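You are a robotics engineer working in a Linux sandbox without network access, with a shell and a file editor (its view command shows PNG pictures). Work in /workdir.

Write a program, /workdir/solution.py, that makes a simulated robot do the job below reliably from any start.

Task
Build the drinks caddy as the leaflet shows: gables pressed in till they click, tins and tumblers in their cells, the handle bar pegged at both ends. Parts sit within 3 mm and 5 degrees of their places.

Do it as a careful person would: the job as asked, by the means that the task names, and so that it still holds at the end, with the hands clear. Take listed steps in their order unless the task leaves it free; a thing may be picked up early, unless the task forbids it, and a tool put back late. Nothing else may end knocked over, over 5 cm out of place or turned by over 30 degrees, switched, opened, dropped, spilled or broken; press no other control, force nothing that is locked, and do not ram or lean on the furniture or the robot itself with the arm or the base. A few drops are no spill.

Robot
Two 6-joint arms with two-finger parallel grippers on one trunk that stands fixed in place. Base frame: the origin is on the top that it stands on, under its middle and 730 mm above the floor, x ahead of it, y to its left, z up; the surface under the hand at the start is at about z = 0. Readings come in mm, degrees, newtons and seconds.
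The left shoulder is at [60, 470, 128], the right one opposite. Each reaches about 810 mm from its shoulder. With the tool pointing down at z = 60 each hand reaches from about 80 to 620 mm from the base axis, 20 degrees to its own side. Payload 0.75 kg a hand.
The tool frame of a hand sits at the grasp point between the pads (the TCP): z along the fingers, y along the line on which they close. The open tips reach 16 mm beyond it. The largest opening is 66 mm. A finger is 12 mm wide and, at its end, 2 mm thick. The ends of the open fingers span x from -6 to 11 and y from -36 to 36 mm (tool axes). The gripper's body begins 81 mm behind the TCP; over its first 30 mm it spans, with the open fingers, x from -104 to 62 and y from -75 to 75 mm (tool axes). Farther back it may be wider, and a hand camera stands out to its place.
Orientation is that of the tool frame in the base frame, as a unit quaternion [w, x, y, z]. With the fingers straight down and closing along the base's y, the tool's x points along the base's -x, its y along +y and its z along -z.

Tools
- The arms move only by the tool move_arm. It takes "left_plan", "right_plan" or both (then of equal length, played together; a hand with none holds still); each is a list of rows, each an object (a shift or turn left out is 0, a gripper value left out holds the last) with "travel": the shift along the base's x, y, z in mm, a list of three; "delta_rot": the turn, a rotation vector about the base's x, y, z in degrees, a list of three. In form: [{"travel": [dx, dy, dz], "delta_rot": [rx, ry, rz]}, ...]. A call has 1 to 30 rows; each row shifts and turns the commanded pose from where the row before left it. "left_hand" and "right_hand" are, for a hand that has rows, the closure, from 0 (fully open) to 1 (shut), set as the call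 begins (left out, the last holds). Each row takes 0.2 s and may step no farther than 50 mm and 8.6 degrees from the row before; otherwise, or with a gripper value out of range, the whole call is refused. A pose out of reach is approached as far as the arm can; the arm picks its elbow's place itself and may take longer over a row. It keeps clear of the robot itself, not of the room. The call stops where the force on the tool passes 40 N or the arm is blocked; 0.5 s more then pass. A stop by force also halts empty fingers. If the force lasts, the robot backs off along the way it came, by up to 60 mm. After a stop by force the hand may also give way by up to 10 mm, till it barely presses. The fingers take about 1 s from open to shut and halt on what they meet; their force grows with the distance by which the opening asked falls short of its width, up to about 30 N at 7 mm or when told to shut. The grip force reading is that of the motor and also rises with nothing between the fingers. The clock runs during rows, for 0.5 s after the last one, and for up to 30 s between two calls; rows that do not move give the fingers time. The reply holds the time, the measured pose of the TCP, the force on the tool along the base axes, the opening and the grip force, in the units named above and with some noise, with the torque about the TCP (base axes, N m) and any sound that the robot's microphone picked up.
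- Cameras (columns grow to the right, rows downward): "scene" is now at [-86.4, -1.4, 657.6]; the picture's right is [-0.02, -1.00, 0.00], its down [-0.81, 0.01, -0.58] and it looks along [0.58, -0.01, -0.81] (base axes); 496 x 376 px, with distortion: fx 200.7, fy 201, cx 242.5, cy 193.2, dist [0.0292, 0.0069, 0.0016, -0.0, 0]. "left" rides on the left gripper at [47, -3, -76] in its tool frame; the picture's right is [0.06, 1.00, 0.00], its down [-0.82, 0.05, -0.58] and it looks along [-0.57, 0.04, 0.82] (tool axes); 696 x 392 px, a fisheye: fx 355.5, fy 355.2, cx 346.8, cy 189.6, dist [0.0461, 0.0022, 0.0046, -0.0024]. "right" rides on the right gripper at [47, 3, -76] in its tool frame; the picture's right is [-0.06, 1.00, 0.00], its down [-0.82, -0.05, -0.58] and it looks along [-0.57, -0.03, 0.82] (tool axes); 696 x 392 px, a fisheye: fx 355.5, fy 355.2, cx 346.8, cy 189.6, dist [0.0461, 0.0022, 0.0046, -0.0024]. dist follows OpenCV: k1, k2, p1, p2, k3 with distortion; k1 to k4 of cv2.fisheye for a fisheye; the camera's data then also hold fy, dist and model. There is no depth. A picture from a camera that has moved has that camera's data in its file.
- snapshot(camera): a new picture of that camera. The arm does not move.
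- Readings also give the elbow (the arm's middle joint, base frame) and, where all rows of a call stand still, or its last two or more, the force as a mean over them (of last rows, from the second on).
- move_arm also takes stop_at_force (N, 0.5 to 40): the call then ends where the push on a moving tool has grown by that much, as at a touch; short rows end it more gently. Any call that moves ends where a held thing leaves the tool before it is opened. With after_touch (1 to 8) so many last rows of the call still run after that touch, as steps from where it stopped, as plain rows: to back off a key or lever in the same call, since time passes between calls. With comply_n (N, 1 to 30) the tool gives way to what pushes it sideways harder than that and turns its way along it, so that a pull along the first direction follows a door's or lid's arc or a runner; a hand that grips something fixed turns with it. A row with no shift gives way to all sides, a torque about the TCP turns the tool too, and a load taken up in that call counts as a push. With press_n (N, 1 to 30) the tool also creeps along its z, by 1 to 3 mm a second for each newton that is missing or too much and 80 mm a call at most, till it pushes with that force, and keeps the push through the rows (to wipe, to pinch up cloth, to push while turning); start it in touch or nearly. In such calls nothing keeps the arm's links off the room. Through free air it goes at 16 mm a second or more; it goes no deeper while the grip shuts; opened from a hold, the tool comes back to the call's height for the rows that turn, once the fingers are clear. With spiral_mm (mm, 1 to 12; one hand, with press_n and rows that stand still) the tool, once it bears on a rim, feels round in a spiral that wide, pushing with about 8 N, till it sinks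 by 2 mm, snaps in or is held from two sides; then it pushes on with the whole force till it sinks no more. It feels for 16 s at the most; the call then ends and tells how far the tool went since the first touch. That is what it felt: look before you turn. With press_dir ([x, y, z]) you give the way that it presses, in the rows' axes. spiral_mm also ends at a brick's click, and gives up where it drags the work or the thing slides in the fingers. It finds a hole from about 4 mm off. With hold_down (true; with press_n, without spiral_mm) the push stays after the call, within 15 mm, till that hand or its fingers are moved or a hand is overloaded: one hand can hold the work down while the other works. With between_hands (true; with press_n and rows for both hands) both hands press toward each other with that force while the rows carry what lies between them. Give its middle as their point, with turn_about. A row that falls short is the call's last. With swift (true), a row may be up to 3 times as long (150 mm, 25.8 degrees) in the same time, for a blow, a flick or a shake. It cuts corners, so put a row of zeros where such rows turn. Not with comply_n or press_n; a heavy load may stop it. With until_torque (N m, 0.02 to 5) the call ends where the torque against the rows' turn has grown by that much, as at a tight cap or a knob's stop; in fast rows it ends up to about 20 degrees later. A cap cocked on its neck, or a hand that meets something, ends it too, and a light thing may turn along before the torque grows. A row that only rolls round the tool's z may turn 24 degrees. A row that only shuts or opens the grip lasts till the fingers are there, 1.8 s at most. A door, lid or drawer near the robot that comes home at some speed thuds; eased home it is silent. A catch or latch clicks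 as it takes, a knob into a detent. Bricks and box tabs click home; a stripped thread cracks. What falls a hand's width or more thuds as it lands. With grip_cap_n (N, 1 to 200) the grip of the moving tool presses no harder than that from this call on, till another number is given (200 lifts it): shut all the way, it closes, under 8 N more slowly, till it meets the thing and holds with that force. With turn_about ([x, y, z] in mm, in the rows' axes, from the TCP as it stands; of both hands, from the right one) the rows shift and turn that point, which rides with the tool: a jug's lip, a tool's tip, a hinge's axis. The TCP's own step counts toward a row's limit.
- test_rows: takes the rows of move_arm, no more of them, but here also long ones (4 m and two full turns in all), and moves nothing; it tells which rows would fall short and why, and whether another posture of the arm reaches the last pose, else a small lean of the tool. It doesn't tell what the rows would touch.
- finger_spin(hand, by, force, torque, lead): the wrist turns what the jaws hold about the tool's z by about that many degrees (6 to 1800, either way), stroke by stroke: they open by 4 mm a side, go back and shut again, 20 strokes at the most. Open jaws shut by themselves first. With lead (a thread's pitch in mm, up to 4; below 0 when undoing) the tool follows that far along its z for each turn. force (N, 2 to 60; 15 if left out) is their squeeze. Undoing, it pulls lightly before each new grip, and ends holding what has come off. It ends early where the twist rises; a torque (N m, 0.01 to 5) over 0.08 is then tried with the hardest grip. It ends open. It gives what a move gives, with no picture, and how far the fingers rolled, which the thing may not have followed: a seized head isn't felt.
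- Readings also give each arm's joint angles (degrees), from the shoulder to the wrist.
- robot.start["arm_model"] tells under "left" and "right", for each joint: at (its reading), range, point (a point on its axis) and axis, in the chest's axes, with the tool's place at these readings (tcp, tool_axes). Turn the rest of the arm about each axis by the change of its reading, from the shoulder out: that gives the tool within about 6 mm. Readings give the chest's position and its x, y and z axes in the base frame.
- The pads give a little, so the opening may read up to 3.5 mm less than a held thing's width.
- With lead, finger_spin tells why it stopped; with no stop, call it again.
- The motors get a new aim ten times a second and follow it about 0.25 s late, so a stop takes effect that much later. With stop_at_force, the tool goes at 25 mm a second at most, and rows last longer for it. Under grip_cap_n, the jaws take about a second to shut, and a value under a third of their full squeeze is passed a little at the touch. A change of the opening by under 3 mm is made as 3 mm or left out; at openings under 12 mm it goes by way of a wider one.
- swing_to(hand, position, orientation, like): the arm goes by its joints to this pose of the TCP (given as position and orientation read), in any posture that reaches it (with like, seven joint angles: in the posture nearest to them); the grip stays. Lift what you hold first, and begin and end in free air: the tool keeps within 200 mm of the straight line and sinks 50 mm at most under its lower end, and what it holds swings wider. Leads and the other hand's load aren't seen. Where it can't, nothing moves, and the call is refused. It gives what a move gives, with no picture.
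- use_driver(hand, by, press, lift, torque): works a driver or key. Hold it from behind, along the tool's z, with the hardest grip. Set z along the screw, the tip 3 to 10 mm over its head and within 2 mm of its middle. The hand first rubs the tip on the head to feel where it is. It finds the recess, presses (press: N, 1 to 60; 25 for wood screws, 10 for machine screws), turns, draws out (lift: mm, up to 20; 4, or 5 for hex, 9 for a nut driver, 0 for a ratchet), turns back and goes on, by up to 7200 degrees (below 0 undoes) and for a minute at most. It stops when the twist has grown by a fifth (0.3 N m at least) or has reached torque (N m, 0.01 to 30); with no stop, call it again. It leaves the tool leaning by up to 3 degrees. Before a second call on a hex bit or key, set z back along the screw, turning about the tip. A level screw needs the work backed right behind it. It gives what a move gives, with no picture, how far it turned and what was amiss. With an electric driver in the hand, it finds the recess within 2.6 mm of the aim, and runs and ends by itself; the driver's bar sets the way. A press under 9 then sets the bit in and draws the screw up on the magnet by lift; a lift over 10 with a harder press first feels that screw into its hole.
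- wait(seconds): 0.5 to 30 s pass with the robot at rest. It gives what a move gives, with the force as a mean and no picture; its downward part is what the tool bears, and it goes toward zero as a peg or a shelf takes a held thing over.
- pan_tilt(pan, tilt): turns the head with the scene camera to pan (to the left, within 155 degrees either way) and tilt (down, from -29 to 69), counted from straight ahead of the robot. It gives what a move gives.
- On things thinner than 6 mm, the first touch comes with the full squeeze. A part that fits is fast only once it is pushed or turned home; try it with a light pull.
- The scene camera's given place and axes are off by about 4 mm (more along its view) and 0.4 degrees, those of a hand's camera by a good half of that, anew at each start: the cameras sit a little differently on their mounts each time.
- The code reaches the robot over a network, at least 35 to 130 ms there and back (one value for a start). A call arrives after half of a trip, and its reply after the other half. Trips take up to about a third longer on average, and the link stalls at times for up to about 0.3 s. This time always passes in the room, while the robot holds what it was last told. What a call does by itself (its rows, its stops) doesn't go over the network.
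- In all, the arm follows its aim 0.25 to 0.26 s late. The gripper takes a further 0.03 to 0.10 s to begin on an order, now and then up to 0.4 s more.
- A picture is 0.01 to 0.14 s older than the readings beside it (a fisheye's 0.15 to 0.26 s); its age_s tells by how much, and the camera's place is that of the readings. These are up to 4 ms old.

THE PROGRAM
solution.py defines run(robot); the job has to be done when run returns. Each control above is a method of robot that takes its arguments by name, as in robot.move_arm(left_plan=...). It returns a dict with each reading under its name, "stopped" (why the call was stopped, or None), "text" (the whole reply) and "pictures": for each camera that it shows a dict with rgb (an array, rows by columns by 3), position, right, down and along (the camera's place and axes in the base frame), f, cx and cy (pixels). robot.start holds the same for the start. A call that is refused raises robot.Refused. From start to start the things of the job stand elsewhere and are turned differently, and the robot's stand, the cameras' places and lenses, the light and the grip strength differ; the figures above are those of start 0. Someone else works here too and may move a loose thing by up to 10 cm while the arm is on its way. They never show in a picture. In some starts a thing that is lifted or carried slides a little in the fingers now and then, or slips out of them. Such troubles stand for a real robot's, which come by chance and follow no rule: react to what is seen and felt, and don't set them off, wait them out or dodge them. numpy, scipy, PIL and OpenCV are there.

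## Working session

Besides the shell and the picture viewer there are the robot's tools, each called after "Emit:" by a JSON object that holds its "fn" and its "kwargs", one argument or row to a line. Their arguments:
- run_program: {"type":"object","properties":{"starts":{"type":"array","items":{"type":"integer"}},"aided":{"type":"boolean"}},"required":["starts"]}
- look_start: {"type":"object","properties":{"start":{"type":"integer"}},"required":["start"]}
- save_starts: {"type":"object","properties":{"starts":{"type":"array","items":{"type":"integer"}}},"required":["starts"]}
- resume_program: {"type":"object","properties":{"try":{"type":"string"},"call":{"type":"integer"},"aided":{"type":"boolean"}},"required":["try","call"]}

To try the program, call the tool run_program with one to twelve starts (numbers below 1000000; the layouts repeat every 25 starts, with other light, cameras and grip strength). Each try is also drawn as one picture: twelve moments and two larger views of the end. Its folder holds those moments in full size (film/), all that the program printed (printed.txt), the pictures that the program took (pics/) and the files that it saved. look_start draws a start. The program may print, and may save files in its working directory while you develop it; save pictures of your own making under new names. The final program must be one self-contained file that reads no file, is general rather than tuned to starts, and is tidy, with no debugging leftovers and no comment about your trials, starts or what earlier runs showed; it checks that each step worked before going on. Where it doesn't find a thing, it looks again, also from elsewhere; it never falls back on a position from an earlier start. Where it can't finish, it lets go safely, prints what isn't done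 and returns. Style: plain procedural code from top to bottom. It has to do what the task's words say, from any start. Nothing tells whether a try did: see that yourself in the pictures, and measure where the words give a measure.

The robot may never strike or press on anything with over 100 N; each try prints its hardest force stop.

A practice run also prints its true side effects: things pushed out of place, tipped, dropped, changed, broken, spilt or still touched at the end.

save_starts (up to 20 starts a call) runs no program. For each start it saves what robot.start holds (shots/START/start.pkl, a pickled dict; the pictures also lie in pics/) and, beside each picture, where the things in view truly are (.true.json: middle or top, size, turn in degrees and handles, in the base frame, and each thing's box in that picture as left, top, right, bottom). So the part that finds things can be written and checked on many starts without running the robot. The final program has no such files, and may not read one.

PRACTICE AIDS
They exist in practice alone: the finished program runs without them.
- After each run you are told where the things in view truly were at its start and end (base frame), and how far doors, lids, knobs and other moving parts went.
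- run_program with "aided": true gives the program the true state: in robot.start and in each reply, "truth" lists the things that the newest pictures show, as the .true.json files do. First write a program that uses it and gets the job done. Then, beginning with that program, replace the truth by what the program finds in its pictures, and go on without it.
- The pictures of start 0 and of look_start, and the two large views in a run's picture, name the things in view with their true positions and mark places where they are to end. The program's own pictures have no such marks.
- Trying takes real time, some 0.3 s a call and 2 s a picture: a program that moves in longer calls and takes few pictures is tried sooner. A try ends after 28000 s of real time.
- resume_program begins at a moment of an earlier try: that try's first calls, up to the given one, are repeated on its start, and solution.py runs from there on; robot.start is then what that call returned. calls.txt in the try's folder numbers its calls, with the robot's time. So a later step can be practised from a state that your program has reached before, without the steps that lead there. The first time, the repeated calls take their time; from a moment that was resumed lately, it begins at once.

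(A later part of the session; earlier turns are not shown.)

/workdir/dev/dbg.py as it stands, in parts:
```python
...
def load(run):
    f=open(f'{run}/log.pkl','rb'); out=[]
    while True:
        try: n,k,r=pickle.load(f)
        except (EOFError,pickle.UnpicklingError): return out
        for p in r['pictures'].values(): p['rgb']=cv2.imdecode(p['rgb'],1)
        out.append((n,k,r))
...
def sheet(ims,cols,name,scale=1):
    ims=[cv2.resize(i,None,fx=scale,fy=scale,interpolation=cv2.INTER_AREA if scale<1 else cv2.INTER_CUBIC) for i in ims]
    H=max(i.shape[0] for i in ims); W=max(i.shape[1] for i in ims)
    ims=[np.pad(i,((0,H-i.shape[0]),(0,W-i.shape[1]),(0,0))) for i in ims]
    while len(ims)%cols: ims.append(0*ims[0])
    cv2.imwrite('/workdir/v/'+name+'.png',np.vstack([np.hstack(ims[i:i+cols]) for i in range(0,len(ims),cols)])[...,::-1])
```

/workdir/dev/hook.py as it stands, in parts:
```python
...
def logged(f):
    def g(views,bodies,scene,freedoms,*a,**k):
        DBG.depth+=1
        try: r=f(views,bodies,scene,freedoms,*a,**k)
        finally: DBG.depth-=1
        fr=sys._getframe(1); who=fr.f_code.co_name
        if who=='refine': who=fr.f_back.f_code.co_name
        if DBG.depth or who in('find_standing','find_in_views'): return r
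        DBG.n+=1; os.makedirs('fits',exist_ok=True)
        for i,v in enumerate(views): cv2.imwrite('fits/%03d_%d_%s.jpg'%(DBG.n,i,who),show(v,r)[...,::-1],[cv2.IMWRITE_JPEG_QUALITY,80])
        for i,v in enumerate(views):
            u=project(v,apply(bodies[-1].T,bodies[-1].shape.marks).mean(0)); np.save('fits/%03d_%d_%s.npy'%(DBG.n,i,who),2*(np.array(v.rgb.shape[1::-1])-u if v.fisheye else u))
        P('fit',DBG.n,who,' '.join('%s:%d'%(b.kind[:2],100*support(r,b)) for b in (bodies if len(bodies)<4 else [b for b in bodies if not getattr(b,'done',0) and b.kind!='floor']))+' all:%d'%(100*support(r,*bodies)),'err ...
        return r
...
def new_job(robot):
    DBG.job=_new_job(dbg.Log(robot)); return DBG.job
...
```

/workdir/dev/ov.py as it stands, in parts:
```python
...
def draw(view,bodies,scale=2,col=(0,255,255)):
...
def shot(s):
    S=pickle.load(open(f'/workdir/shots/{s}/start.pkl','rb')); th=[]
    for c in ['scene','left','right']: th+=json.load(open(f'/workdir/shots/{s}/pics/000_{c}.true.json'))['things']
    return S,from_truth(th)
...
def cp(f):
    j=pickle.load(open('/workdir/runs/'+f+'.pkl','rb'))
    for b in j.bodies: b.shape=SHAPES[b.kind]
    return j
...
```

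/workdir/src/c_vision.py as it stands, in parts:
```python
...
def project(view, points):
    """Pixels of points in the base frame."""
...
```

```bash
cd /workdir && sed -i "s/who in('find_standing','find_in_views')/who in('find_standing','find_in_views','try_pose','find_in_fingers')/" dev/hook.py && cat >> dev/ov.py <<'E'
def case(f):
    import glob
    C=pickle.load(open(glob.glob('/workdir/runs/'+f.replace('/','*/case_')+'.pkl')[0],'rb')); S,_=shot(0); job=new_job(Record(start=S))
    for b,(k,T,base,seat,done,ls,cf) in zip(job.bodies,C['bodies']): b.T,b.base,b.seat,b.done,b.last_seen,b.came_from=T,job.bodies[base[0]] if base else None,seat,done,ls,cf
    job.heights,job.walls,job.margin=C['heights'],C['walls'],15
    return job,job.bodies[C['part']],[Record(**dict(v,rgb=v['rgb'].astype(np.float32))) for v in C['views']],C['spot'],C['truth']
def crop(v,p,half=90,scale=2,bodies=None,gain=1.2):
    u=project(v,np.array(p,float)); v=Record(**dict(vars(v),rgb=v.rgb*gain)); im=draw(v,bodies or [],scale)
    if v.fisheye: u=np.array(v.rgb.shape[1::-1])-u
    return cv2.getRectSubPix(im,(2*half*scale,2*half*scale),tuple(map(float,u*scale)))
E
cat > /tmp/c.py <<'E'
import sys; sys.path.insert(0,'/workdir/dev')
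from ov import *
ims=[]
for f,p in [('050_start154/531',[365,486,26]),('050_start154/539',[365,486,26]),('050_start159/528',[280,576,26]),('050_start158/602',[418,315,26])]:
    job,part,V,spot,th=case(f); print(th)
    ims+=[crop(v,p,85) for v in V]
sheet(ims,4,'a')
E
python /tmp/c.py; ./lf 050_start157 885 948 130 "fit|truth"; ./lf 050_start159 773 826 130 "fit| at "
```

```text
[('berry powder tin', [365.0, 486.0, 26.0], 88.0, 90)]
[('berry powder tin', [365.0, 486.0, 26.0], 88.0, 90)]
[('berry powder tin', [287.0, 573.0, 26.0], 94.0, 90)]
[('lemon powder tin', [417.0, 312.0, 26.0], 32.0, 90)]
885 DROP tumbler [ 549. -293. 28.]
887 TROUBLE tumbler the tumbler slipped out of the fingers ['pick_up', 'take', 'take', 'go']
891 patch [ 549. -293. 90.] tumbler False
902 ==== tumbler
902 plan ('right', 22) 2.1s
906 grasp tumbler right 53 [ 449.7 -186.1 1.1] lean 0 tool [-0.01 0.01 -1. ]
911 got [-0.2 0. -0.9 0. 0. 0. ] 50.5
921 held moved [ 0. -0.1 -1. 0.3 0.4 0. ] floor [0.2 0.3 0.5] TRUE steel tumbler [276.0, -2.0, 150.0] tilt 0 believed [275.6 -2.2 
922 at 91 [-1. 0.5 89.9 0. 0.4 -0.2] [3.5 7.8 3.9]
923 at 58 [-0.2 -0.3 57.2 0.1 0.1 0.1] [ 6.1 12.6 1. ]
925 held moved [-0. 0. 0. 0.3 -0. 0.1] floor [ 0.4 -0.4 0. ] TRUE steel tumbler [277.0, -2.0, 110.0] tilt 1 believed [276.8 -2.6 1
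926 at 54.5 [-0.1 -0.4 54.5 -0.2 -0. 0.1] [ 8.2 16. 2.8]
927 at 52 [-0.5 -0.3 49.8 0.1 0.2 -0.1] [ 5.7 12.4 -0.5]
928 at 44 [ 0.2 0. 45.6 0.1 -0.1 -0. ] [4.5 8. 2.6]
929 at 7 [ 0.1 0.8 7.8 0.1 -0.1 0.1] [1.2 2.6 3.3]
931 held moved [-0. -0. 0. -0.2 0. -0. ] floor [-0.5 0.5 0.2] TRUE steel tumbler [277.0, -1.0, 61.0] tilt 1 believed [276.6 -1.1 6
932 at 3 [-1.3 -1.3 0.7 -0.3 0.1 -0.3] [-3. -7. -1.3]
933 at -1.5 [-1.2 -1.2 0.6 -0.3 0.1 -0.3] [-2.4 -4.6 6.3]
935 held moved [ 0. 0. -0. -0. -0. -0.] floor [-0.2 -0. 0. ] TRUE steel tumbler [276.0, -3.0, 54.0] tilt 1 believed [275.6 -2.7 55
936 at 7 [ 0.3 -0.1 8.1 -0.1 0.1 -0.3] [ -6.1 -11.3 -3.4]
938 held moved [-0. -0. 0. -0. 0. -0.] floor [0.3 0.1 0.2] TRUE steel tumbler [277.0, -1.0, 62.0] tilt 1 believed [276.6 -1. 62.9]
939 at 3 [ 0.4 1.2 1.8 0.1 -0. -0.2] [-3.7 -6.7 -0.7]
940 at -1.5 [ 0.9 0.6 0.2 0.1 -0.1 -0.1] [0.6 3.5 8.1]
942 held moved [ 0. 0. -0. -0. 0. 0.] floor [-0.1 -0.2 -0.1] TRUE steel tumbler [278.0, -1.0, 54.0] tilt 1 believed [277.2 -0.6 55
944 let go 50.5 -> 63.4
945 seats [('tum', [0.9, 1.0, 0.4])]
945 after [ 246. 13. -116.]
945 ==== tumbler
945 plan ('right', 37) 0.7s
947 TROUBLE tumbler the tumbler is not where it was ['pick_up', 'take', 'take', 'seize']
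947 ==== tumbler
947 plan None 2.4s
947 TROUBLE tumbler no arm can get at the tumbler ['pick_up']
773 patch [ 386. -248. 25.] tumbler (([ 417., -239., 22.]), ([-0.98, -0.14, 0.14]))
773 truth [([473.0, 78.0, 24.0], 171.0, 86), ([195.0, 104.0, 54.0], 179.0, 0), ([377.0, -250.0, 24.0], 100.0, 86)] found [ 376. -2
773 ==== tumbler
773 plan ('right', 75) 6.4s
777 grasp tumbler right 50 [ 418.2 -239.3 24.5] lean 82 tool [-0.12 -0.12 -0.98]
782 got [ 0.5 -0.3 -0.1 -0. -0.1 -0. ] 45.0
783 handover from right to set 0 9 cost 52 meeting -4 [ 266. -108. 126.]
792 grasp tumbler left 53 [ 265.5 -110.2 120.3] lean 43 tool [ 0.19 -0.65 -0.73]
797 got [-1.1 0. 0.5 0. 0. 0. ] 52.1
799 let go 44.6 -> 57.7
808 held moved [ 1.4 -0. -0.7 -0.1 0. 0. ] floor [-0.6 0.3 0.4] TRUE steel tumbler [127.0, 102.0, 148.0] tilt 0 believed [122. 102
812 held moved [-0. 0.1 -0. -0.5 -0.1 0. ] floor [-0.3 0.3 -0.1] TRUE steel tumbler [128.0, 101.0, 111.0] tilt 0 believed [123.2 1
818 held moved [-0.2 -0. 0. 0.3 -0.4 -0.1] floor [-0.2 0.1 0.2] TRUE steel tumbler [127.0, 101.0, 60.0] tilt 1 believed [122.3 102
822 held moved [ 0.2 0.1 -0.4 -0. -0.5 -0.1] floor [-0.4 0.1 0.6] TRUE steel tumbler [127.0, 101.0, 54.0] tilt 0 believed [122.2 1
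824 let go 52.1 -> 65.1
825 seats [('tum', [0.1, -1.0, -0.6])]
825 after [188. 138. 2.]
825 ==== tumbler
825 plan None 2.2s
825 Traceback (most recent call last):
```

View /workdir/v/a.png

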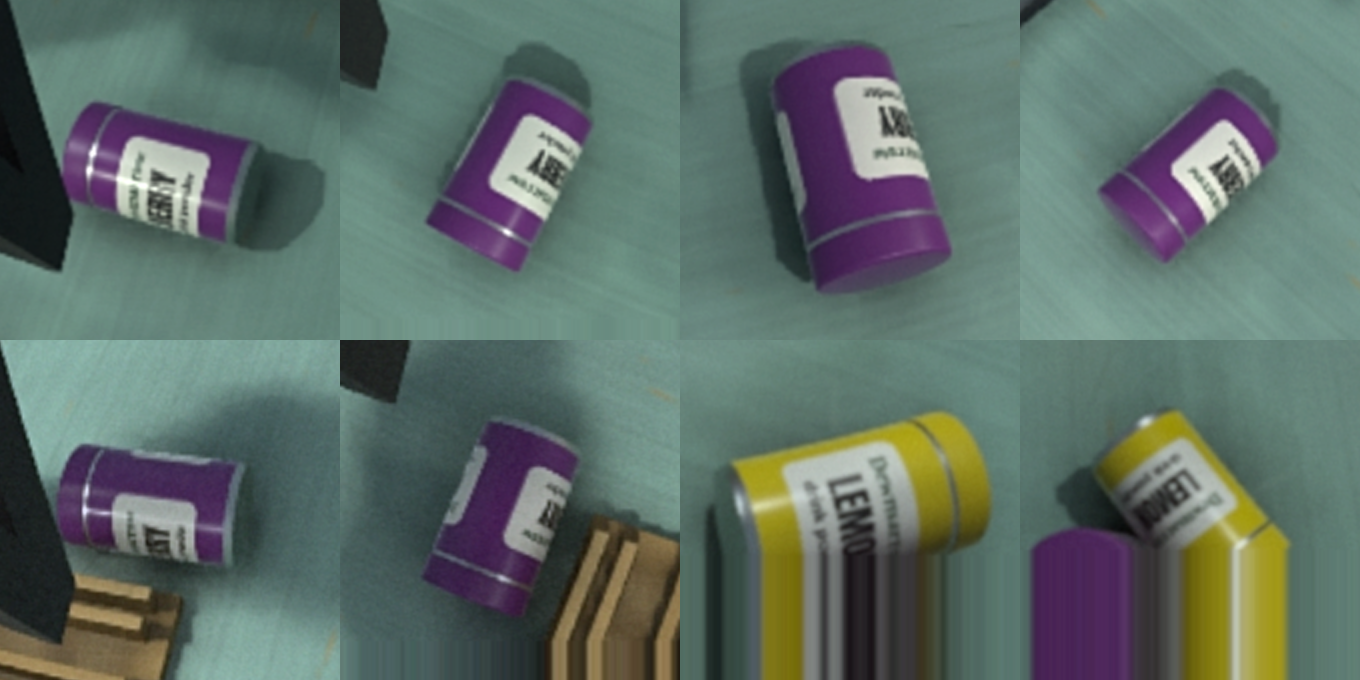

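```bash
cd /workdir && wc -l src/*.py && ls runs | tail -5 && cp -r src bak/src_ctx14_start && ls bak
```

```text
   169 src/a_base.py
   168 src/b_shapes.py
   411 src/c_vision.py
   377 src/d_motion.py
   195 src/e_looking.py
   113 src/f_finding.py
   485 src/g_planning.py
   394 src/h_measuring.py
   316 src/i_handling.py
   213 src/k_job.py
  2841 total
050_start155
050_start156
050_start157
050_start158
050_start159
src_ctx10
src_ctx11
src_ctx12
src_ctx13_start
src_ctx14_start
src_ctx2
src_ctx3
src_ctx4
src_ctx5
src_ctx6
src_ctx7
src_ctx8
src_ctx9
```

```bash
cd /workdir && cat src/i_handling.py
```

```text
# ---------------------------------------------------------------- taking and handing over

def grasp(job, arm, part, hold, grip):
    """Goes the last stretch to a part, shuts the fingers on it and returns the grip as it has come out.

    Where that fails, they open and draw back."""
    set_opening(job, arm, hold.opening)
    target = part.T @ grip
    for back, pace in ((24, 12), (8, 8), (0, 4)):
        stopped = go(job, arm, target @ pose(-back * UP), pace)["stopped"]
        off = gap(np.eye(4), inverse(target) @ tool(arm))
        if stopped or off[2] + back < -4:
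            back_off(job, arm, 50 - back)
            raise Trouble(f"the fingers met something on their way to the {part.kind}")
    set_opening(job, arm, 0)
    if abs(arm.opening - (hold.width - 1.5)) > 3.5:
        set_opening(job, arm, hold.opening)
        back_off(job, arm, 50)
        raise Trouble(f"the fingers did not get the {part.kind}")
    return grip @ twist(off * [1, 0, 1, 0, 1, 0])


def seize(job, plan):
    """Looks at a part from the side and from before the grasp, and grasps it; returns the grip."""
    arm, part, grip = plan.arm, plan.part, plan.turn @ plan.grip
    first = inspect(job, arm, part, postures(arm, part.T @ grip))
    confirm(job, part, [first], 8)
    job.failed_picks.append(plan)
    reach(job, arm, part.T @ grip @ pose(-50 * UP))
    confirm(job, part, [look(job, arm.hand)] + [first] * (part.kind == "peg"), 2)
    if spare_of(postures(arm, pick_poses(part, grip[None])[0, 0])).min() < 1.5:
        raise Trouble(f"the {part.kind} is out of reach with this grip")
    grip = inverse(plan.turn) @ grasp(job, arm, part, plan.hold, grip)
    job.failed_picks.clear()
    return grip


def take(job, plan):
    arm, part = plan.arm, plan.part
    arm.grip, arm.holds, arm.hold = seize(job, plan), part, plan.hold
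    part.base, part.done, part.came_from = None, False, part.T
    carry(arm)
    if entered_seat(job, part) is None:
        go(job, arm, shifted(tool(arm), 45 * UP), 10, free=False)


def let_go(job, arm, retreat):
    """Opens the fingers to where they have most room on both sides, and draws them back."""
    def room(opening):
        fingers = hand_points(opening)[:-len(PALM_POINTS)]
        points = apply(tool(arm), np.vstack([fingers - back * UP for back in (0, 10, 20)]))
        return room_for(NOWHERE, points, np.zeros(len(points)), obstacles(job, arm), 5)

    arm.holds = None
    set_opening(job, arm, max((min(arm.opening + more, FULL_OPENING) for more in (7, 9, 11, 13)), key=room))
    back_off(job, arm, retreat)


def hand_over(job, over):
    """Passes the held part to the other hand."""
    giver, taker = over.giver.arm, over.arm
    part = giver.holds
    reach(job, giver, over.meeting.T @ giver.grip)
    giver.grip = inverse(over.turn) @ giver.grip
    carry(giver)
    travel(job, taker, part.T @ over.grip @ pose(-50 * UP), winding=True, **closure(taker, FULL_OPENING))
    for doubt in (4, 1.5):
        if support(measure_offer(job, giver, doubt), part) < SEEN:
            raise Trouble(f"the {part.kind} does not show in the fingers")
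        go(job, taker, part.T @ over.grip @ pose(-40 * UP), 8, still=2)
    taker.grip, taker.holds, taker.hold = grasp(job, taker, part, over.hold, over.grip), part, over.hold
    let_go(job, giver, 90)


def sweep_out(job, peg, plan):
    """Pushes a peg that lies wedged in its rack out onto the table, with shut fingers."""
    rack = job.racks[1]
    views = [inspect(job, plan.arm, peg, postures(plan.arm, rack.T @ plan.poses[0]))]
    measure_rack(job, views)
    confirm(job, peg, views, 8)
    if not (plan := plan_sweep(job, peg)):
        return
    arm, (above, start, *_, end, away) = plan.arm, plan.poses
    reach(job, arm, rack.T @ above, **closure(arm, 0))
    measure_rack(job, [look(job, arm.hand)])
    go(job, arm, rack.T @ above, 8, still=3)
    if go(job, arm, rack.T @ start, 6)["stopped"] or norm(gap(tool(arm), rack.T @ start)[:3]) > 4:
        go(job, arm, rack.T @ above, 10, free=False)
        raise Trouble("the fingers met something on their way into the rack")
    go(job, arm, rack.T @ end, 6, free=False)
    go(job, arm, shifted(tool(arm), gap(end, away)[:3]), 10, free=False)
    peg.T = rack.T @ pose([np.sign(end[0, 3]) * 125, 23, 0])
    lose(job, peg)


def set_aside(job, arm):
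    """Lays the held part on a free spot of the table, unless it is in its seat's opening, and lets go of it."""
    part, random = arm.holds, np.random.default_rng(6)
    if entered_seat(job, part) is not None:
        return let_go(job, arm, HANDLING[part.kind].retreat)
    as_held = pose(-(part.shape.corners @ part.T[2, :3]).min() * UP, part.T[:3, :3])
    spots = random.uniform([150, -450, -180], [550, 450, 180], (4000, 3))
    bodies, points = fixed_obstacles(job, [part]), hand_points(arm.opening + 8)
    choices = []
    for lying in (rest_poses(part)[part.kind not in (*CANS, "bar")], as_held):
        places = flat_poses(spots) @ pose(-12 * UP) @ lying @ random.choice(HANDLING[part.kind].turns, len(spots))
        outlines = places[:, None, :2, 3] + part.shape.marks[::5] @ np.swapaxes(places[:, :2, :3], -1, -2)
        roomy = sample(free_table(job, [part]), (outlines - CORNER)[..., ::-1] / FINE).min(1)
        tools = places[np.argsort(-roomy)[:300]] @ arm.grip
        cost, row = best_row(job, arm, np.stack([pose(60 * UP) @ tools, tools, tools @ pose(-50 * UP)], 1), points, bodies)
        choices.append((cost + 100 * (lying is as_held), tools[row]))
    cost, target = min(choices, key=lambda choice: choice[0])
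    if cost == np.inf:
        raise Trouble(f"there is no room to lay the {part.kind} down")
    reach(job, arm, shifted(target, 60 * UP))
    for height, pace in ((10, 10), (0, 4)):
        go(job, arm, shifted(target, height * UP), pace, free=False)
    let_go(job, arm, 50)


# ---------------------------------------------------------------- setting in

BAR_SHORT = 3.0


def advance(job, arm, seat, short, pace, free=False):
    """Leads the held part along its way till it is that far short of its seat; tells by how much it stays behind."""
    part = arm.holds
    go(job, arm, goal(job, part, seat) @ pose(short * HANDLING[part.kind].way) @ arm.grip, pace, free=free)
    return offset(job, part, seat)[0] - short


def above_caddy(job, arm, T):
    """A free pose of the tool near the given one, with the held part above the caddy; that one if there is none."""
    part = arm.holds
    top = max(apply(body.T, body.shape.corners)[:, 2].max() for body in group_of(job, job.floor))
    rise = max(0, top + 15 - apply(T @ inverse(arm.grip), part.shape.corners)[:, 2].min())
    points, bodies = hand_points(arm.opening, part, arm.grip), fixed_obstacles(job, [part])
    for distance, angle in itertools.product(range(0, 200, 25), range(0, 360, 45)):
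        q = joints_for(arm, shifted(T, rz(angle) @ [distance, 0, rise]), 3)
        if q is not None and np.abs(q - postures(arm, T)).max() < 90 and clearance(job, arm, [q], points, bodies) > 8:
            return tool(arm, q)
    return T


def arrive(job, arm, seat):
    """Brings the held part above the caddy and, if that stands as it did, before its seat; measures both there."""
    part, grip, arrival = arm.holds, arm.grip, HANDLING[arm.holds.kind].arrival
    reach(job, arm, above_caddy(job, arm, goal(job, part, seat) @ arrival @ grip))
    check_caddy(job)
    views = [watch(job, arm, job.floor.T @ seat), look(job, arm.hand)]
    confirm(job, job.floor, views, 5)
    check_swing(job, arm, views[1])
    travel(job, arm, goal(job, part, seat) @ arrival @ grip, winding=True)
    measure_hold(job, arm, 4)
    if norm(gap(grip, arm.grip)[:3]) > 6:
        raise Trouble(f"the {part.kind} has slid in the fingers")


def feel_round(job, arm):
    """Lets the held part, which bears on a rim, feel round for the opening, and measures where that has led."""
    send(job, arm, [], 10, press_n=6, spiral_mm=4, press_dir=[0, 0, -1])
    lose_command(arm)
    measure_hold(job, arm, 7)
    measure_hold(job, arm, 2)


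def try_gate(job, arm, seat, gate, attempt):
    """Leads the held part on into a narrow opening; tells whether all of it got in.

    The arm does not feel it when the bar pushes the caddy along, or a rail catches at one end and swings."""
    part, way = arm.holds, HANDLING[arm.holds.kind].way
    if part.kind not in ("bar", *RAILS):
        return advance(job, arm, seat, gate - 6, 3) < 3.5
    advance(job, arm, seat, gate - (9 if part.kind == "bar" else 8 + attempt / 2), 3)
    measure_hold(job, arm, 5 if part.kind == "bar" else 3)
    behind = (apply(inverse(goal(job, part, seat)) @ part.T, part.shape.corners) - part.shape.corners) @ way
    return behind.max() < gate - (4 if part.kind == "bar" else 5)


def pass_gate(job, arm, seat, gate):
    """Brings the held part through a narrow opening: it is measured before it, and drawn back where it meets the rim."""
    rules = HANDLING[arm.holds.kind]
    free, across = gate == rules.gates[0], np.cross(rules.way, [0, 1, 0])
    for attempt in range(7):
        advance(job, arm, seat, gate + 8, 8, free and not attempt)
        measure_hold(job, arm, 1.5)
        aimed = seat @ pose((attempt > 2) * turn(90 * attempt * rules.way) @ across)
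        for beyond in (4.5, 2, 5, 2, 5, 2):
            advance(job, arm, aimed, gate + beyond, 3, free)
            if beyond == 2 and offset(job, arm.holds, aimed)[1] < rules.slack:
                break
        if try_gate(job, arm, aimed, gate, attempt):
            return
        if attempt % 2 and arm.holds.kind in PLATES:
            feel_round(job, arm)
            if offset(job, arm.holds, seat)[0] < gate - 3:
                return
    raise Trouble(f"the {arm.holds.kind} does not go in")


def check_slant(job, arm):
    """A side rail that sticks aslant would wedge under a push far from its higher end; it is taken anew near that end."""
    def height(pick):
        return apply(rail.T @ pick.turn @ pick.grip, PAD)[2]

    rail, hold = arm.holds, arm.hold
    if abs(rail.T[2, 0]) * 99 - rail.T[2, 0] * apply(arm.grip, PAD)[0] > 3.5:
        let_go(job, arm, 45)
        picks = [pick_choice(job, arm, rail, hold, number) for number in range(len(hold.grips))]
        take(job, min(picks, key=lambda pick: pick.cost - 20 * height(pick)))
        raise Trouble(f"the {rail.kind} sticks aslant")


def press_down(job, arm, seat, most):
    """Pushes the held part down ever harder, up to a force or till it is home, and eases off."""
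    part, q = arm.holds, postures(arm, shifted(tool(arm), -UP))
    for force in range(5, most + 1, 5):
        stopped = bear_on(job, arm, q, -force * UP)["stopped"]
        if stopped or (job.clicked if part.kind == "gable" else offset(job, part, seat)[0] < -0.5):
            break
    bear_on(job, arm, arm.q, 0 * UP)


def slide_bar(job, arm, seat, short, distance):
    """Slides the bar, by the held peg that is that far short of its seat, till that is at a distance from the middle."""
    bar, outward = parts_of(job, "bar")[0], np.sign(seat[0, 3]) * job.floor.T[:3, 0]
    advance(job, arm, seat, short, 4)
    before, T = arm.holds.T[:3, 3], goal(job, arm.holds, seat) @ pose(short * UP)
    go(job, arm, shifted(T, (distance - (T - job.floor.T)[:3, 3] @ outward) * outward) @ arm.grip, 2, free=False)
    bar.T = shifted(bar.T, (arm.holds.T[:3, 3] - before) @ outward * outward)
    note_seat(bar)


def lower_can(job, arm, seat):
    """Stands the held can in the middle of its cell; if it strays at the touch, it is left just above the floor."""
    for attempt in range(5):
        advance(job, arm, seat, 7, 8, free=True)
        measure_hold(job, arm, 1.5)
        advance(job, arm, seat, 3, 3, free=True)
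        if attempt < 2:
            advance(job, arm, seat, -1.5, 4)
        measure_hold(job, arm, 1.5)
        short, aside = offset(job, arm.holds, seat)
        if short < 2.5 + attempt and aside < 1.6 + 0.15 * attempt:
            return
    raise Trouble(f"the {arm.holds.kind} does not go home")


def bring_home(job, arm, seat):
    """Leads the held part the last stretch, and measures that it has got there.

    A gable has to click. A peg whose head is past the gable's top sinks the rest of the way by itself."""
    part = arm.holds
    end = BAR_SHORT if part.kind == "bar" else 0
    for attempt in range(4):
        if part.kind == "peg" and abs(apply(inverse(job.floor.T), goal(job, part, seat)[:3, 3])[0]) < HOLE_SPOT + 0.5 + attempt:
            slide_bar(job, arm, seat, 16, HOLE_SPOT + 1.3 + 0.5 * attempt)
        if part.kind != "side rail" or attempt or advance(job, arm, seat, 7, 4) < 4:
            advance(job, arm, seat, end or -1.5, 4)
        if part.kind == "gable" and not job.clicked:
            press_down(job, arm, seat, 30)
        elif attempt and part.kind not in ("bar", "peg") and offset(job, part, seat)[0] > 1.2:
            press_down(job, arm, seat, 10 * attempt)
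        if part.kind == "gable" and job.clicked:
            return
        measure_hold(job, arm, 1.5)
        short, aside = offset(job, part, seat)
        off = abs(short - end) if part.kind == "bar" else max(abs(short), aside)
        if part.kind != "gable" and off < {"peg": 4, "bar": 2.5}.get(part.kind, 1.6 + 0.3 * attempt):
            return
        if part.kind == "side rail":
            check_slant(job, arm)
        advance(job, arm, seat, end + 5, 4)
    raise Trouble(f"the {part.kind} does not go home")


def set_in(job, arm, seat):
    """Leads the held part into its seat, or further home; where it does not get in, it is drawn back."""
    rules, entered = HANDLING[arm.holds.kind], entered_seat(job, arm.holds) is not None
    job.clicked = False
    if entered:
        watch(job, arm, job.floor.T @ seat)
        measure_hold(job, arm, 2)
    else:
        arrive(job, arm, seat)
    try:
        if not entered:
            advance(job, arm, seat, rules.gates[0] + rules.hover - 4, 12, free=True)
            for gate in rules.gates:
                pass_gate(job, arm, seat, gate)
        (lower_can if arm.holds.kind in CANS else bring_home)(job, arm, seat)
    except Trouble:
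        if arm.holds and entered_seat(job, arm.holds) is None:
            advance(job, arm, seat, rules.gates[0] + rules.hover, 8)
        raise


def move_caddy(job):
    """Slides the caddy, by one of its boards, to where the rest of the job is clearly easier, if there is such a place."""
    job.stand, plan = job.floor.T, plan_drag(job)
    if plan:
        arm, other = plan.arm, job.arms[OTHER[plan.arm.hand]]
        park(job, other)
        seize(job, plan)
        hold = inverse(job.floor.T) @ tool(arm)
        try:
            park(job, other)
            follow(job, arm, drag_rows(job, arm, plan.way, hold), still=2, free=False)
        finally:
            job.stand = tool(arm) @ inverse(hold)
            put_group(job, job.floor, job.stand)
            let_go(job, arm, HANDLING[plan.part.kind].retreat)
        confirm(job, job.floor, [look(job, arm.hand)], 5)
```

```bash
cd /workdir && cat src/h_measuring.py
```

```text
# ---------------------------------------------------------------- measuring with the hand cameras

PLAY = {"divider": [0.3, 0.3, 0.3, 1.2, 0.2, 0.2], "gable": [0.3, 0.3, 0.3, 1, 0.2, 0.2],
        "middle rail": [0.3, 0.3, 0.3, 0.5, 0.2, 0.1], "side rail": [0.3, 0.3, 0.3, 0.5, 0.2, 0.1],
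        "bar": [0.7, 0.3, 0.3, 1, 0.1, 0.1], "peg": [0.5, 0.5, 1, 1, 1, 0]}
CAN_PLAY, RACK_PLAY = [1, 1, 0.3, 0.2, 0.2, 0], [3, 0.5, 0.3, 1.5, 0.2, 0.4]
SEEN, FOUND = 0.25, 0.35


def group_freedoms(job, base, doubt):
    """How a thing on the table, and each part that it carries, may be off. The parts start from their seats."""
    group = group_of(job, base)
    put_group(job, base, base.T)
    swing = 1.5 * math.degrees(doubt / norm(base.shape.high - base.shape.low))
    rise, tilt = max(1, 0.3 * doubt), 2 if base.kind == "peg" else max(0.2, 0.04 * doubt)
    if abs(wrap(lean(base.T), 90)) > 8:
        rise, tilt = doubt, swing
    middle = pose(apply(base.T, (base.shape.low + base.shape.high) / 2))
    whole = freedom([doubt, doubt, rise, tilt, tilt, swing * (lean(base.T) > 8 or base.kind not in CANS)], group, frame=middle)
    return [whole] + [freedom(PLAY.get(part.kind, CAN_PLAY) if part.done else RACK_PLAY, [part]) for part in group[1:]]


def reaches_for(views, T, doubt):
    """How many pixels to either side of its expected place an edge is looked for, round by round."""
    grain = min(norm(T[:3, 3] - view.T[:3, 3]) / view.focus[0] for view in views)
    return int(min(30, max(6, 2.5 * doubt / grain))), 4, 3


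def refine(job, base, views, doubt, tries=0):
    """Fits a thing and what it carries to pictures. The second picture's camera may be off against the first."""
    views = [Record(**dict(vars(view), screens=[Record(**vars(screen)) for screen in view.screens])) for view in views]
    freedoms = group_freedoms(job, base, doubt)
    freedoms += [freedom([2, 2, 2, 0.4, 0.4, 0.4], views=[view], frame=base.T) for view in views[1:]]
    return fit_widely(views, group_of(job, base), placed_bodies(job), freedoms, reaches_for(views, base.T, doubt), tries)


def note_seat(part):
    part.seat = inverse(part.base.T) @ part.T


def confirm(job, part, views, doubt):
    """Fits a thing to pictures, and looks round there unless it fits firmly. If it is not where it was, the step ends."""
    def worth(result):
        return support(result, *group) + result.firmness

    base, before = part.base or part, part.T
    group, result = group_of(job, base), refine(job, base, views, doubt, tries=10)
    if base.kind in STANDING and (result.firmness < FIRM or support(result, *group) < FOUND):
        base.last_seen = base.T
        found = find_standing(job, base, views[:1], before[:3, 3] - 220, before[:3, 3] + 220)
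        if found and worth(found := refine(job, base, views, 3, tries=10)) > worth(result) + 0.05:
            result = found
        for body, T in zip(group, result.poses):
            body.T = T
    for lost in (base, part):
        if support(result, *group_of(job, lost)) < FOUND:
            distrust(job, lost)
            raise Trouble(f"the {lost.kind} is gone from its place")
    if part.base:
        note_seat(part)
    if norm(gap(before, part.T)[:3]) > 15:
        raise Trouble(f"the {part.kind} is not where it was")


def check_caddy(job):
    """Makes sure with the head camera that the caddy stands about as it did."""
    before = job.floor.T
    result = refine(job, job.floor, [look(job, "scene")], 4)
    put_group(job, job.floor, before)
    if support(result, *group_of(job, job.floor)) < 0.45:
        lose(job, job.floor)
        raise Trouble("the caddy is not where it was")


def goal(job, part, seat):
    """Where a part is to end. A peg goes where the bar's hole is."""
    T, bar = job.floor.T @ seat, parts_of(job, "bar")[0]
    if part.kind != "peg":
        return T
    planned = apply(job.floor.T, [np.sign(seat[0, 3]) * HOLE_SPOT, 0, HOLE_HEIGHT])
    return shifted(T, min(apply(bar.T, [[-HOLE_SPOT, 0, 0], [HOLE_SPOT, 0, 0]]) - planned, key=norm))


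def is_seated(job, part, seat):
    off = inverse(goal(job, part, seat)) @ part.T
    askew = 0 if HANDLING[part.kind].round else abs(wrap(heading(off[:3, 0]), 180))
    return norm(off[:3, 3] * [1, 1, 0.6]) < (2.2 if part.kind in CANS else 2.5) and max(lean(off), askew) < 4.5


def offset(job, part, seat):
    """How far a part is short of its seat, and how far its leading end is off to the side."""
    way = HANDLING[part.kind].way
    T = inverse(goal(job, part, seat)) @ part.T
    end = -way * (-part.shape.corners @ way).max()
    off = apply(T, end) - end
    return off @ way, norm(off - (off @ way) * way)


def entered_seat(job, part):
    """The open seat, turned as a part is, through whose last opening that part has got; None if there is none."""
    rules = HANDLING[part.kind]
    for seat in open_seats(job, part.kind) if job.floor.T is not None else ():
        seat = min(seat @ rules.turns, key=lambda T: norm(gap(job.floor.T @ T, part.T)[3:]))
        short, aside = offset(job, part, seat)
        if abs(short) < rules.gates[-1] - 3 and aside < 8 and norm(gap(job.floor.T @ seat, part.T)[3:]) < 15:
            return seat
    return None


def shows_in_seat(job, part, views):
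    """Measures a part that stands loose in the caddy; tells whether the pictures show it about there."""
    freedoms = [freedom(2.5 * np.array(PLAY.get(part.kind, CAN_PLAY)), [part])]
    freedoms += [freedom([1, 1, 1, 0.3, 0.3, 0.3], views=[view], frame=job.floor.T) for view in views[1:]]
    result = fit_widely(views, group_of(job, job.floor), placed_bodies(job), freedoms, reaches_for(views, part.T, 3), 3)
    return support(result, part) > (0.5 if part.kind == "peg" else SEEN)


def check_seats(job, parts, views):
    """Checks that parts are in their seats, with a closer look where there is doubt. Any other is to be set in again."""
    def measure(parts, views):
        confirm(job, job.floor, views, 3)
        if parts_of(job, "bar")[0].done:
            measure_bar(job, views)
        return {id(part): shows_in_seat(job, part, views) for part in parts}

    shown = measure(parts, views)
    for part in [part for part in parts if not (shown[id(part)] and is_seated(job, part, part.seat))]:
        put_group(job, job.floor, job.floor.T)
        top = apply(part.T, (part.shape.high[2] - 15) * UP)
        if not measure([part], look_twice(job, top, (200, 250), part))[id(part)]:
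            lose(job, part)
        elif not is_seated(job, part, part.seat):
            part.base, part.done = None, False
    for part in parts:
        if not part.done:
            raise Trouble(f"the {part.kind} is off its place")


def hidden_share(eye, points, bodies):
    distances = np.linalg.norm(points - eye, axis=1)
    return (cast(bodies, eye, unit(points - eye))[0] < distances - 2).mean()


def telling_viewpoints(job, arm, part, places, choices, cost, avoided=(), screens=()):
    """Free viewpoints that are cheap and from which little is hidden of a part at some places, the best first."""
    points = np.vstack([apply(T, part.shape.marks[::1 + len(part.shape.marks) // 50]) for T in places])
    others = [body for body in placed_bodies(job) if body is not part] + list(screens)
    free = itertools.islice(free_viewpoints(job, arm, choices, cost, avoided), 40)
    return sorted(free, key=lambda choice: cost(choice) + 60 * hidden_share((choice.T @ arm.camera)[:3, 3], points, others))


def inspect(job, arm, part, near):
    """A slanting picture of a part, from a viewpoint near a posture of an arm or else from the other hand."""
    def cost(choice):
        slant = 0.7 if HANDLING[part.kind].round else abs(rz(choice.azimuth)[:, 0] @ part.T[:3, 1])
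        steep = 15 * (abs(choice.dip - 57) > 10)
        return 0.3 * np.abs(choice.q - near).max() + 0.1 * choice.distance + 40 * abs(slant - 0.7) + steep

    def look_with(looker):
        choices = viewpoints(job, looker, apply(part.T, part.shape.marks).mean(0), (35, 50, 65, 80), (210, 250, 300))
        return look_from(job, looker, telling_viewpoints(job, looker, part, [part.T], choices, cost))

    other = job.arms[OTHER[arm.hand]]
    try:
        return look_with(arm)
    except NoWay:
        if other.holds:
            raise
    near = other.q
    return look_with(other)


def watch(job, arm, seat):
    """A picture from the other hand, brought to where it sees the held part's way in from the side and is clear of the arm."""
    def cost(choice):
        across = abs(rz(choice.azimuth)[:, 0] @ tool(arm)[:3, 1])
        return 0.05 * effort(watcher, choice.q) + 0.15 * choice.distance + 50 * (1 - across) + 0.5 * abs(choice.dip - 35)

    watcher, part, rules = job.arms[OTHER[arm.hand]], arm.holds, HANDLING[arm.holds.kind]
    choices = viewpoints(job, watcher, apply(seat, rules.gates[-1] * rules.way), (20, 35, 50), (180, 220, 270, 330),
                         range(0, 360, 15))
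    path = postures(arm, place_poses(part.kind, seat, arm.grip[None])[0, 0])
    avoided = [body for q in [(arm.q + path[0]) / 2, *path] for body in arm_bodies(arm, q)]
    try:
        choices = telling_viewpoints(job, watcher, part, [seat @ rules.arrival, seat], choices, cost, avoided, arm_bodies(arm, path[0]))
        return look_from(job, watcher, choices, travel)
    except NoWay:
        park(job, watcher)
        return look(job, watcher.hand)


def slip_freedom(arm, doubt):
    """How a held part may have slid between the pads; a small one turns more easily."""
    ease = np.clip(150 / norm(arm.holds.shape.high - arm.holds.shape.low), 1, 3)
    return freedom([doubt, 0.3, doubt, 0.7 * ease, doubt * ease, 0.7], [arm.holds], frame=tool(arm) @ pose(PAD))


def measure_bar(job, views):
    """Measures how the bar lies in the gables' holes."""
    bar = parts_of(job, "bar")[0]
    fit_widely(views, [bar], placed_bodies(job), [freedom([2.5, 0.3, 0.3, 1, 0.1, 0.1], [bar])], (8, 4, 3), 6)
    bar.seat = shifted(bar.seat, gap(bar.seat, inverse(job.floor.T) @ bar.T)[:3] * [1, 0, 0])


def find_in_fingers(job, arm, views, least):
    """Where the held part shows best, with at least some support, however it has slid or swung; None if nowhere."""
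    part, pad, found = arm.holds, tool(arm) @ pose(PAD), [(least, None)]
    before, held = part.T, pose(-PAD) @ inverse(arm.grip)
    for angle in sorted(range(-84, 85, 12), key=abs):
        part.T = pad @ pose(R=ry(angle)) @ held
        result = fit_widely(views, [part], placed_bodies(job), [slip_freedom(arm, 7)], (24, 6, 4, 3), 1 if angle else 20)
        found.append((support(result, part) - 0.1 * bool(angle), part.T))
        if result.firmness > FIRM:
            break
    part.T = before
    return max(found, key=lambda item: item[0])[1]


def check_swing(job, arm, view):
    """Makes sure, with a picture from the hand that holds it, that a part has not swung far round."""
    part, before = arm.holds, arm.holds.T
    shown = support(fit_widely([view], [part], placed_bodies(job), [slip_freedom(arm, 4)], (16, 4, 3), 2), part)
    part.T = before
    if shown < SEEN and (T := find_in_fingers(job, arm, [view], 0.55)) is not None:
        part.T, arm.grip = T, inverse(T) @ tool(arm)
        raise Trouble(f"the {part.kind} has slid in the fingers")


def measure_hold(job, arm, doubt):
    """Measures the caddy and the held part against the hand that holds it, with both hand cameras."""
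    part, group, views = arm.holds, group_of(job, job.floor), [look(job, arm.hand), look(job, OTHER[arm.hand])]
    caddy, before = job.floor.T, part.T
    freedoms = [slip_freedom(arm, doubt), freedom([3, 3, 3, 0.5, 0.5, 0.5], views=views[1:], frame=caddy)]
    freedoms += group_freedoms(job, job.floor, doubt)
    result = fit_widely(views, group + [part], placed_bodies(job), freedoms, (int(4 + 3 * doubt), 4, 3))
    if support(result, *group) < FOUND:
        part.T = before
        put_group(job, job.floor, caddy)
        raise Trouble("the caddy does not show where it should")
    shown = support(result, part)
    doubtful = shown < (SEEN if entered_seat(job, part) is not None else 0.55 if part.kind == "peg" else FOUND)
    if doubtful and (better := find_in_fingers(job, arm, views, max(SEEN, shown + 0.1))) is not None:
        part.T = better
    elif shown < SEEN:
        part.T = before
        raise Trouble(f"the {part.kind} does not show in the fingers")
    arm.grip = inverse(part.T) @ tool(arm)
    if part.kind == "peg":
        measure_bar(job, views)
    if norm(gap(before, part.T)[3:]) > 10:
        raise Trouble(f"the {part.kind} has turned in the fingers")


def measure_offer(job, giver, doubt):
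    """Measures a held part against the hand that is to take it over."""
    part, views = giver.holds, [look(job, OTHER[giver.hand]), look(job, giver.hand)]
    freedoms = [slip_freedom(giver, doubt), freedom([2, 2, 2, 0.5, 0.5, 0.5], [part], views[1:], tool(giver))]
    result = fit_widely(views, [part], placed_bodies(job), freedoms, (int(8 + 4 * doubt), 4, 3))
    giver.grip = inverse(part.T) @ tool(giver)
    return result


# ---------------------------------------------------------------- searching with the hand cameras

SEARCH_PATTERN = [np.zeros(3)] + [rz(angle)[:, 0] * radius for radius, angles in (
    (130, (0, 120, 240, 60, 180, 300)), (250, range(0, 360, 30))) for angle in angles]


def rest_poses(part):
    """The ways in which a part comes to rest on the table; a peg also rests in its rack."""
    turns = [np.eye(3), rx(86.7 if part.kind == "tumbler" else 90)] + [rx(180)] * (part.kind == "peg")
    poses = [pose(-(part.shape.corners @ R[2]).min() * UP, R) for R in turns]
    return poses + ([shifted(poses[0], 14 * UP), shifted(poses[1], 10 * UP)] if part.kind == "peg" else [])


def patches(job, view, part):
    """Spots on the table where a picture shows a patch that may be the part, and that nothing known explains."""
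    image = colour_map(view, part.shape.colour, expected_sight(view, placed_bodies(job)))
    mask = ndimage.binary_opening(image > 0.1, iterations=1 + 2 * view.fisheye)
    _, _, stats, middles = cv2.connectedComponentsWithStats(np.uint8(mask))
    rays = rays_through(view, middles)
    distances = (25 - view.T[2, 3]) / np.minimum(rays[:, 2], -0.2)
    spots = view.T[:3, 3] + rays * distances[:, None]
    sizes = stats[:, cv2.CC_STAT_AREA] * (distances / view.focus[0]) ** 2 / np.sort(part.shape.high - part.shape.low)[1:].prod()
    on_table = (spots[:, 0] > 0) & (spots[:, :2] @ WALL_WAYS.T < job.walls).all(1) & (rays[:, 2] < -0.3)
    return list(spots[1:][(on_table & (sizes > 0.08) & (sizes < 2))[1:]])


def look_down(job, spot, distances, part=None, away_from=None):
    """A picture of a spot from above, in which a part there shows; if another is given, from well apart from that one."""
    free = [arm for arm in job.arms.values() if not arm.holds]
    arm = job.arms[away_from.camera] if away_from else min(free, key=lambda arm: norm(spot - SHOULDER[arm.hand]))

    def cost(choice):
        apart = norm((choice.T @ arm.camera)[:3, 3] - away_from.T[:3, 3]) if away_from else 160
        return 0.1 * effort(arm, choice.q) + 0.3 * abs(apart - 160) + 0.5 * abs(choice.dip - (50 if part else 70))

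    choices = viewpoints(job, arm, spot, (45, 58, 70, 85), distances)
    return look_from(job, arm, telling_viewpoints(job, arm, part, [part.T], choices, cost) if part
                     else free_viewpoints(job, arm, choices, cost))


def look_twice(job, spot, distances, part=None):
    first = look_down(job, spot, distances, part)
    return [first, look_down(job, spot, distances + (distances[-1] + 50,), part, first)]


def measure_rack(job, views):
    """Measures the rack of the rails and pegs anew, if the pictures show it."""
    rack, before = job.racks[1], job.racks[1].T
    if support(refine(job, rack, views, 4), *group_of(job, rack)) < SEEN:
        put_group(job, rack, before)


def sunk_share(job, part):
    """How much of a part's core would lie in the table or in other things; what sticks out below it may be in a hole."""
    core = part.shape.marks[part.shape.marks[:, 2] > (0 if lean(part.T) < 12 else -np.inf)]
    points = apply(part.T, (core + core.mean(0)) / 2)
    depths = [depth_in(body.shape, apply(inverse(body.T), points)) for body in fixed_obstacles(job, [part])]
    return (np.min(depths + [above_ground(job, points)], axis=0) < -2).mean()


def lid_first(tin, views):
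    """The pose of a tin, turned end for end if the pictures show its paint on what was taken for its bare foot."""
    paint = 0
    for view, (z, side) in itertools.product(views, ((88, 1), (0, -1))):
        face = apply(tin.T, round_piece((15, z)))
        facing = side * unit(view.T[:3, 3] - face.mean(0)) @ tin.T[:3, 2]
        paint += max(0, facing) * side * (likeness(sample(view.rgb, project(view, face)), tin.shape.colour).mean() - 0.5)
    return tin.T @ pose(92 * UP, rx(180)) if paint < 0 else tin.T


def try_pose(job, part, views, T, doubt):
    """Fits a part to pictures, beginning at a pose; returns how well it shows there, less some doubt, and the pose."""
    part.T = T
    refine(job, part, views, 4, tries=3)
    result = refine(job, part, views, 2)
    if part.kind in LIDS and lean(part.T) > 45:
        part.T = lid_first(part, views)
    doubt += sunk_share(job, part) + 0.1 * misses_near(job, part.kind, part.T) + (part.kind in CANS) * lean(part.T) / 1200
    return Record(score=support(result, part) + 0.3 * result.firmness - doubt, T=part.T)


def find_in_views(job, part, views, spot):
    """Looks for a part in pictures of a spot: lying anyhow, where it was before, or in a seat. Tells whether it is there."""
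    radius = 25 + norm(part.shape.high - part.shape.low) / 2
    low, high = [*(spot[:2] - radius), 0], [*(spot[:2] + radius), 20 + radius]
    seats = open_seats(job, part.kind) if next_kind(job) == part.kind else []
    guesses = [part.came_from, part.last_seen] + [goal(job, part, seat) for seat in seats]
    if part.kind == "peg" and job.racks[1].T is not None:
        measure_rack(job, views)
        guesses += [job.racks[1].T @ pose([x, 50, 40]) for x in (-30, 30)]
    known, middle = placed_bodies(job), pose((part.shape.low + part.shape.high) / 2)
    guesses = [T for T in guesses if T is not None and norm(T[:2, 3] - spot[:2]) < radius]
    guesses += [T @ rest for rest in rest_poses(part) for T, _ in hunt(views, [new_body(part.kind, rest)], low, high, known)]
    part.base = None
    found = [Record(score=0)] + [try_pose(job, part, views, T, 0) for T in guesses]
    found += [try_pose(job, part, views, T, 0.08) for T in hunt_fallen(views, part.shape, low, high, known, 4)]
    for _ in range(2 * (part.kind in PLATES + RAILS)):
        if 0.2 < (best := max(found, key=lambda item: item.score)).score < 0.9:
            found += [try_pose(job, part, views, best.T @ middle @ pose(R=R) @ inverse(middle), 0.08)
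                      for R in (np.eye(3), rx(180), ry(180), rz(180))]
    best = max(found, key=lambda item: item.score)
    part.T = best.T if best.score > 0.5 else None
    return part.T is not None


def look_closely(job, part, spot):
    """Looks for a part in two close pictures of a spot; tells whether it is there."""
    with contextlib.suppress(NoWay):
        views = look_twice(job, spot * [1, 1, 0] + 25 * UP, (210, 260) if part.kind == "peg" else (280, 330))
        return find_in_views(job, part, views, spot)
    return False


def search(job, parts, middle, looks, views=()):
    """Looks round a spot, ever farther out, and closely at each patch that may be one of some like parts."""
    def pictures():
        yield from views
        for step in SEARCH_PATTERN[:looks]:
            with contextlib.suppress(NoWay):
                yield look_down(job, (middle + step) * [1, 1, 0] + 20 * UP, (300, 360))

    missing, checked = [part for part in parts if part.T is None], []
    for view in pictures() if missing else ():
        for spot in sorted(patches(job, view, missing[0]), key=lambda spot: norm(spot - middle))[:4]:
            if all(norm(spot - other) > 25 for other in checked) and norm(spot - middle) < 150 + 15 * looks:
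                checked.append(spot)
                if look_closely(job, missing[0], spot):
                    checked[-1] = missing.pop(0).T[:3, 3]
            if not missing:
                return
```

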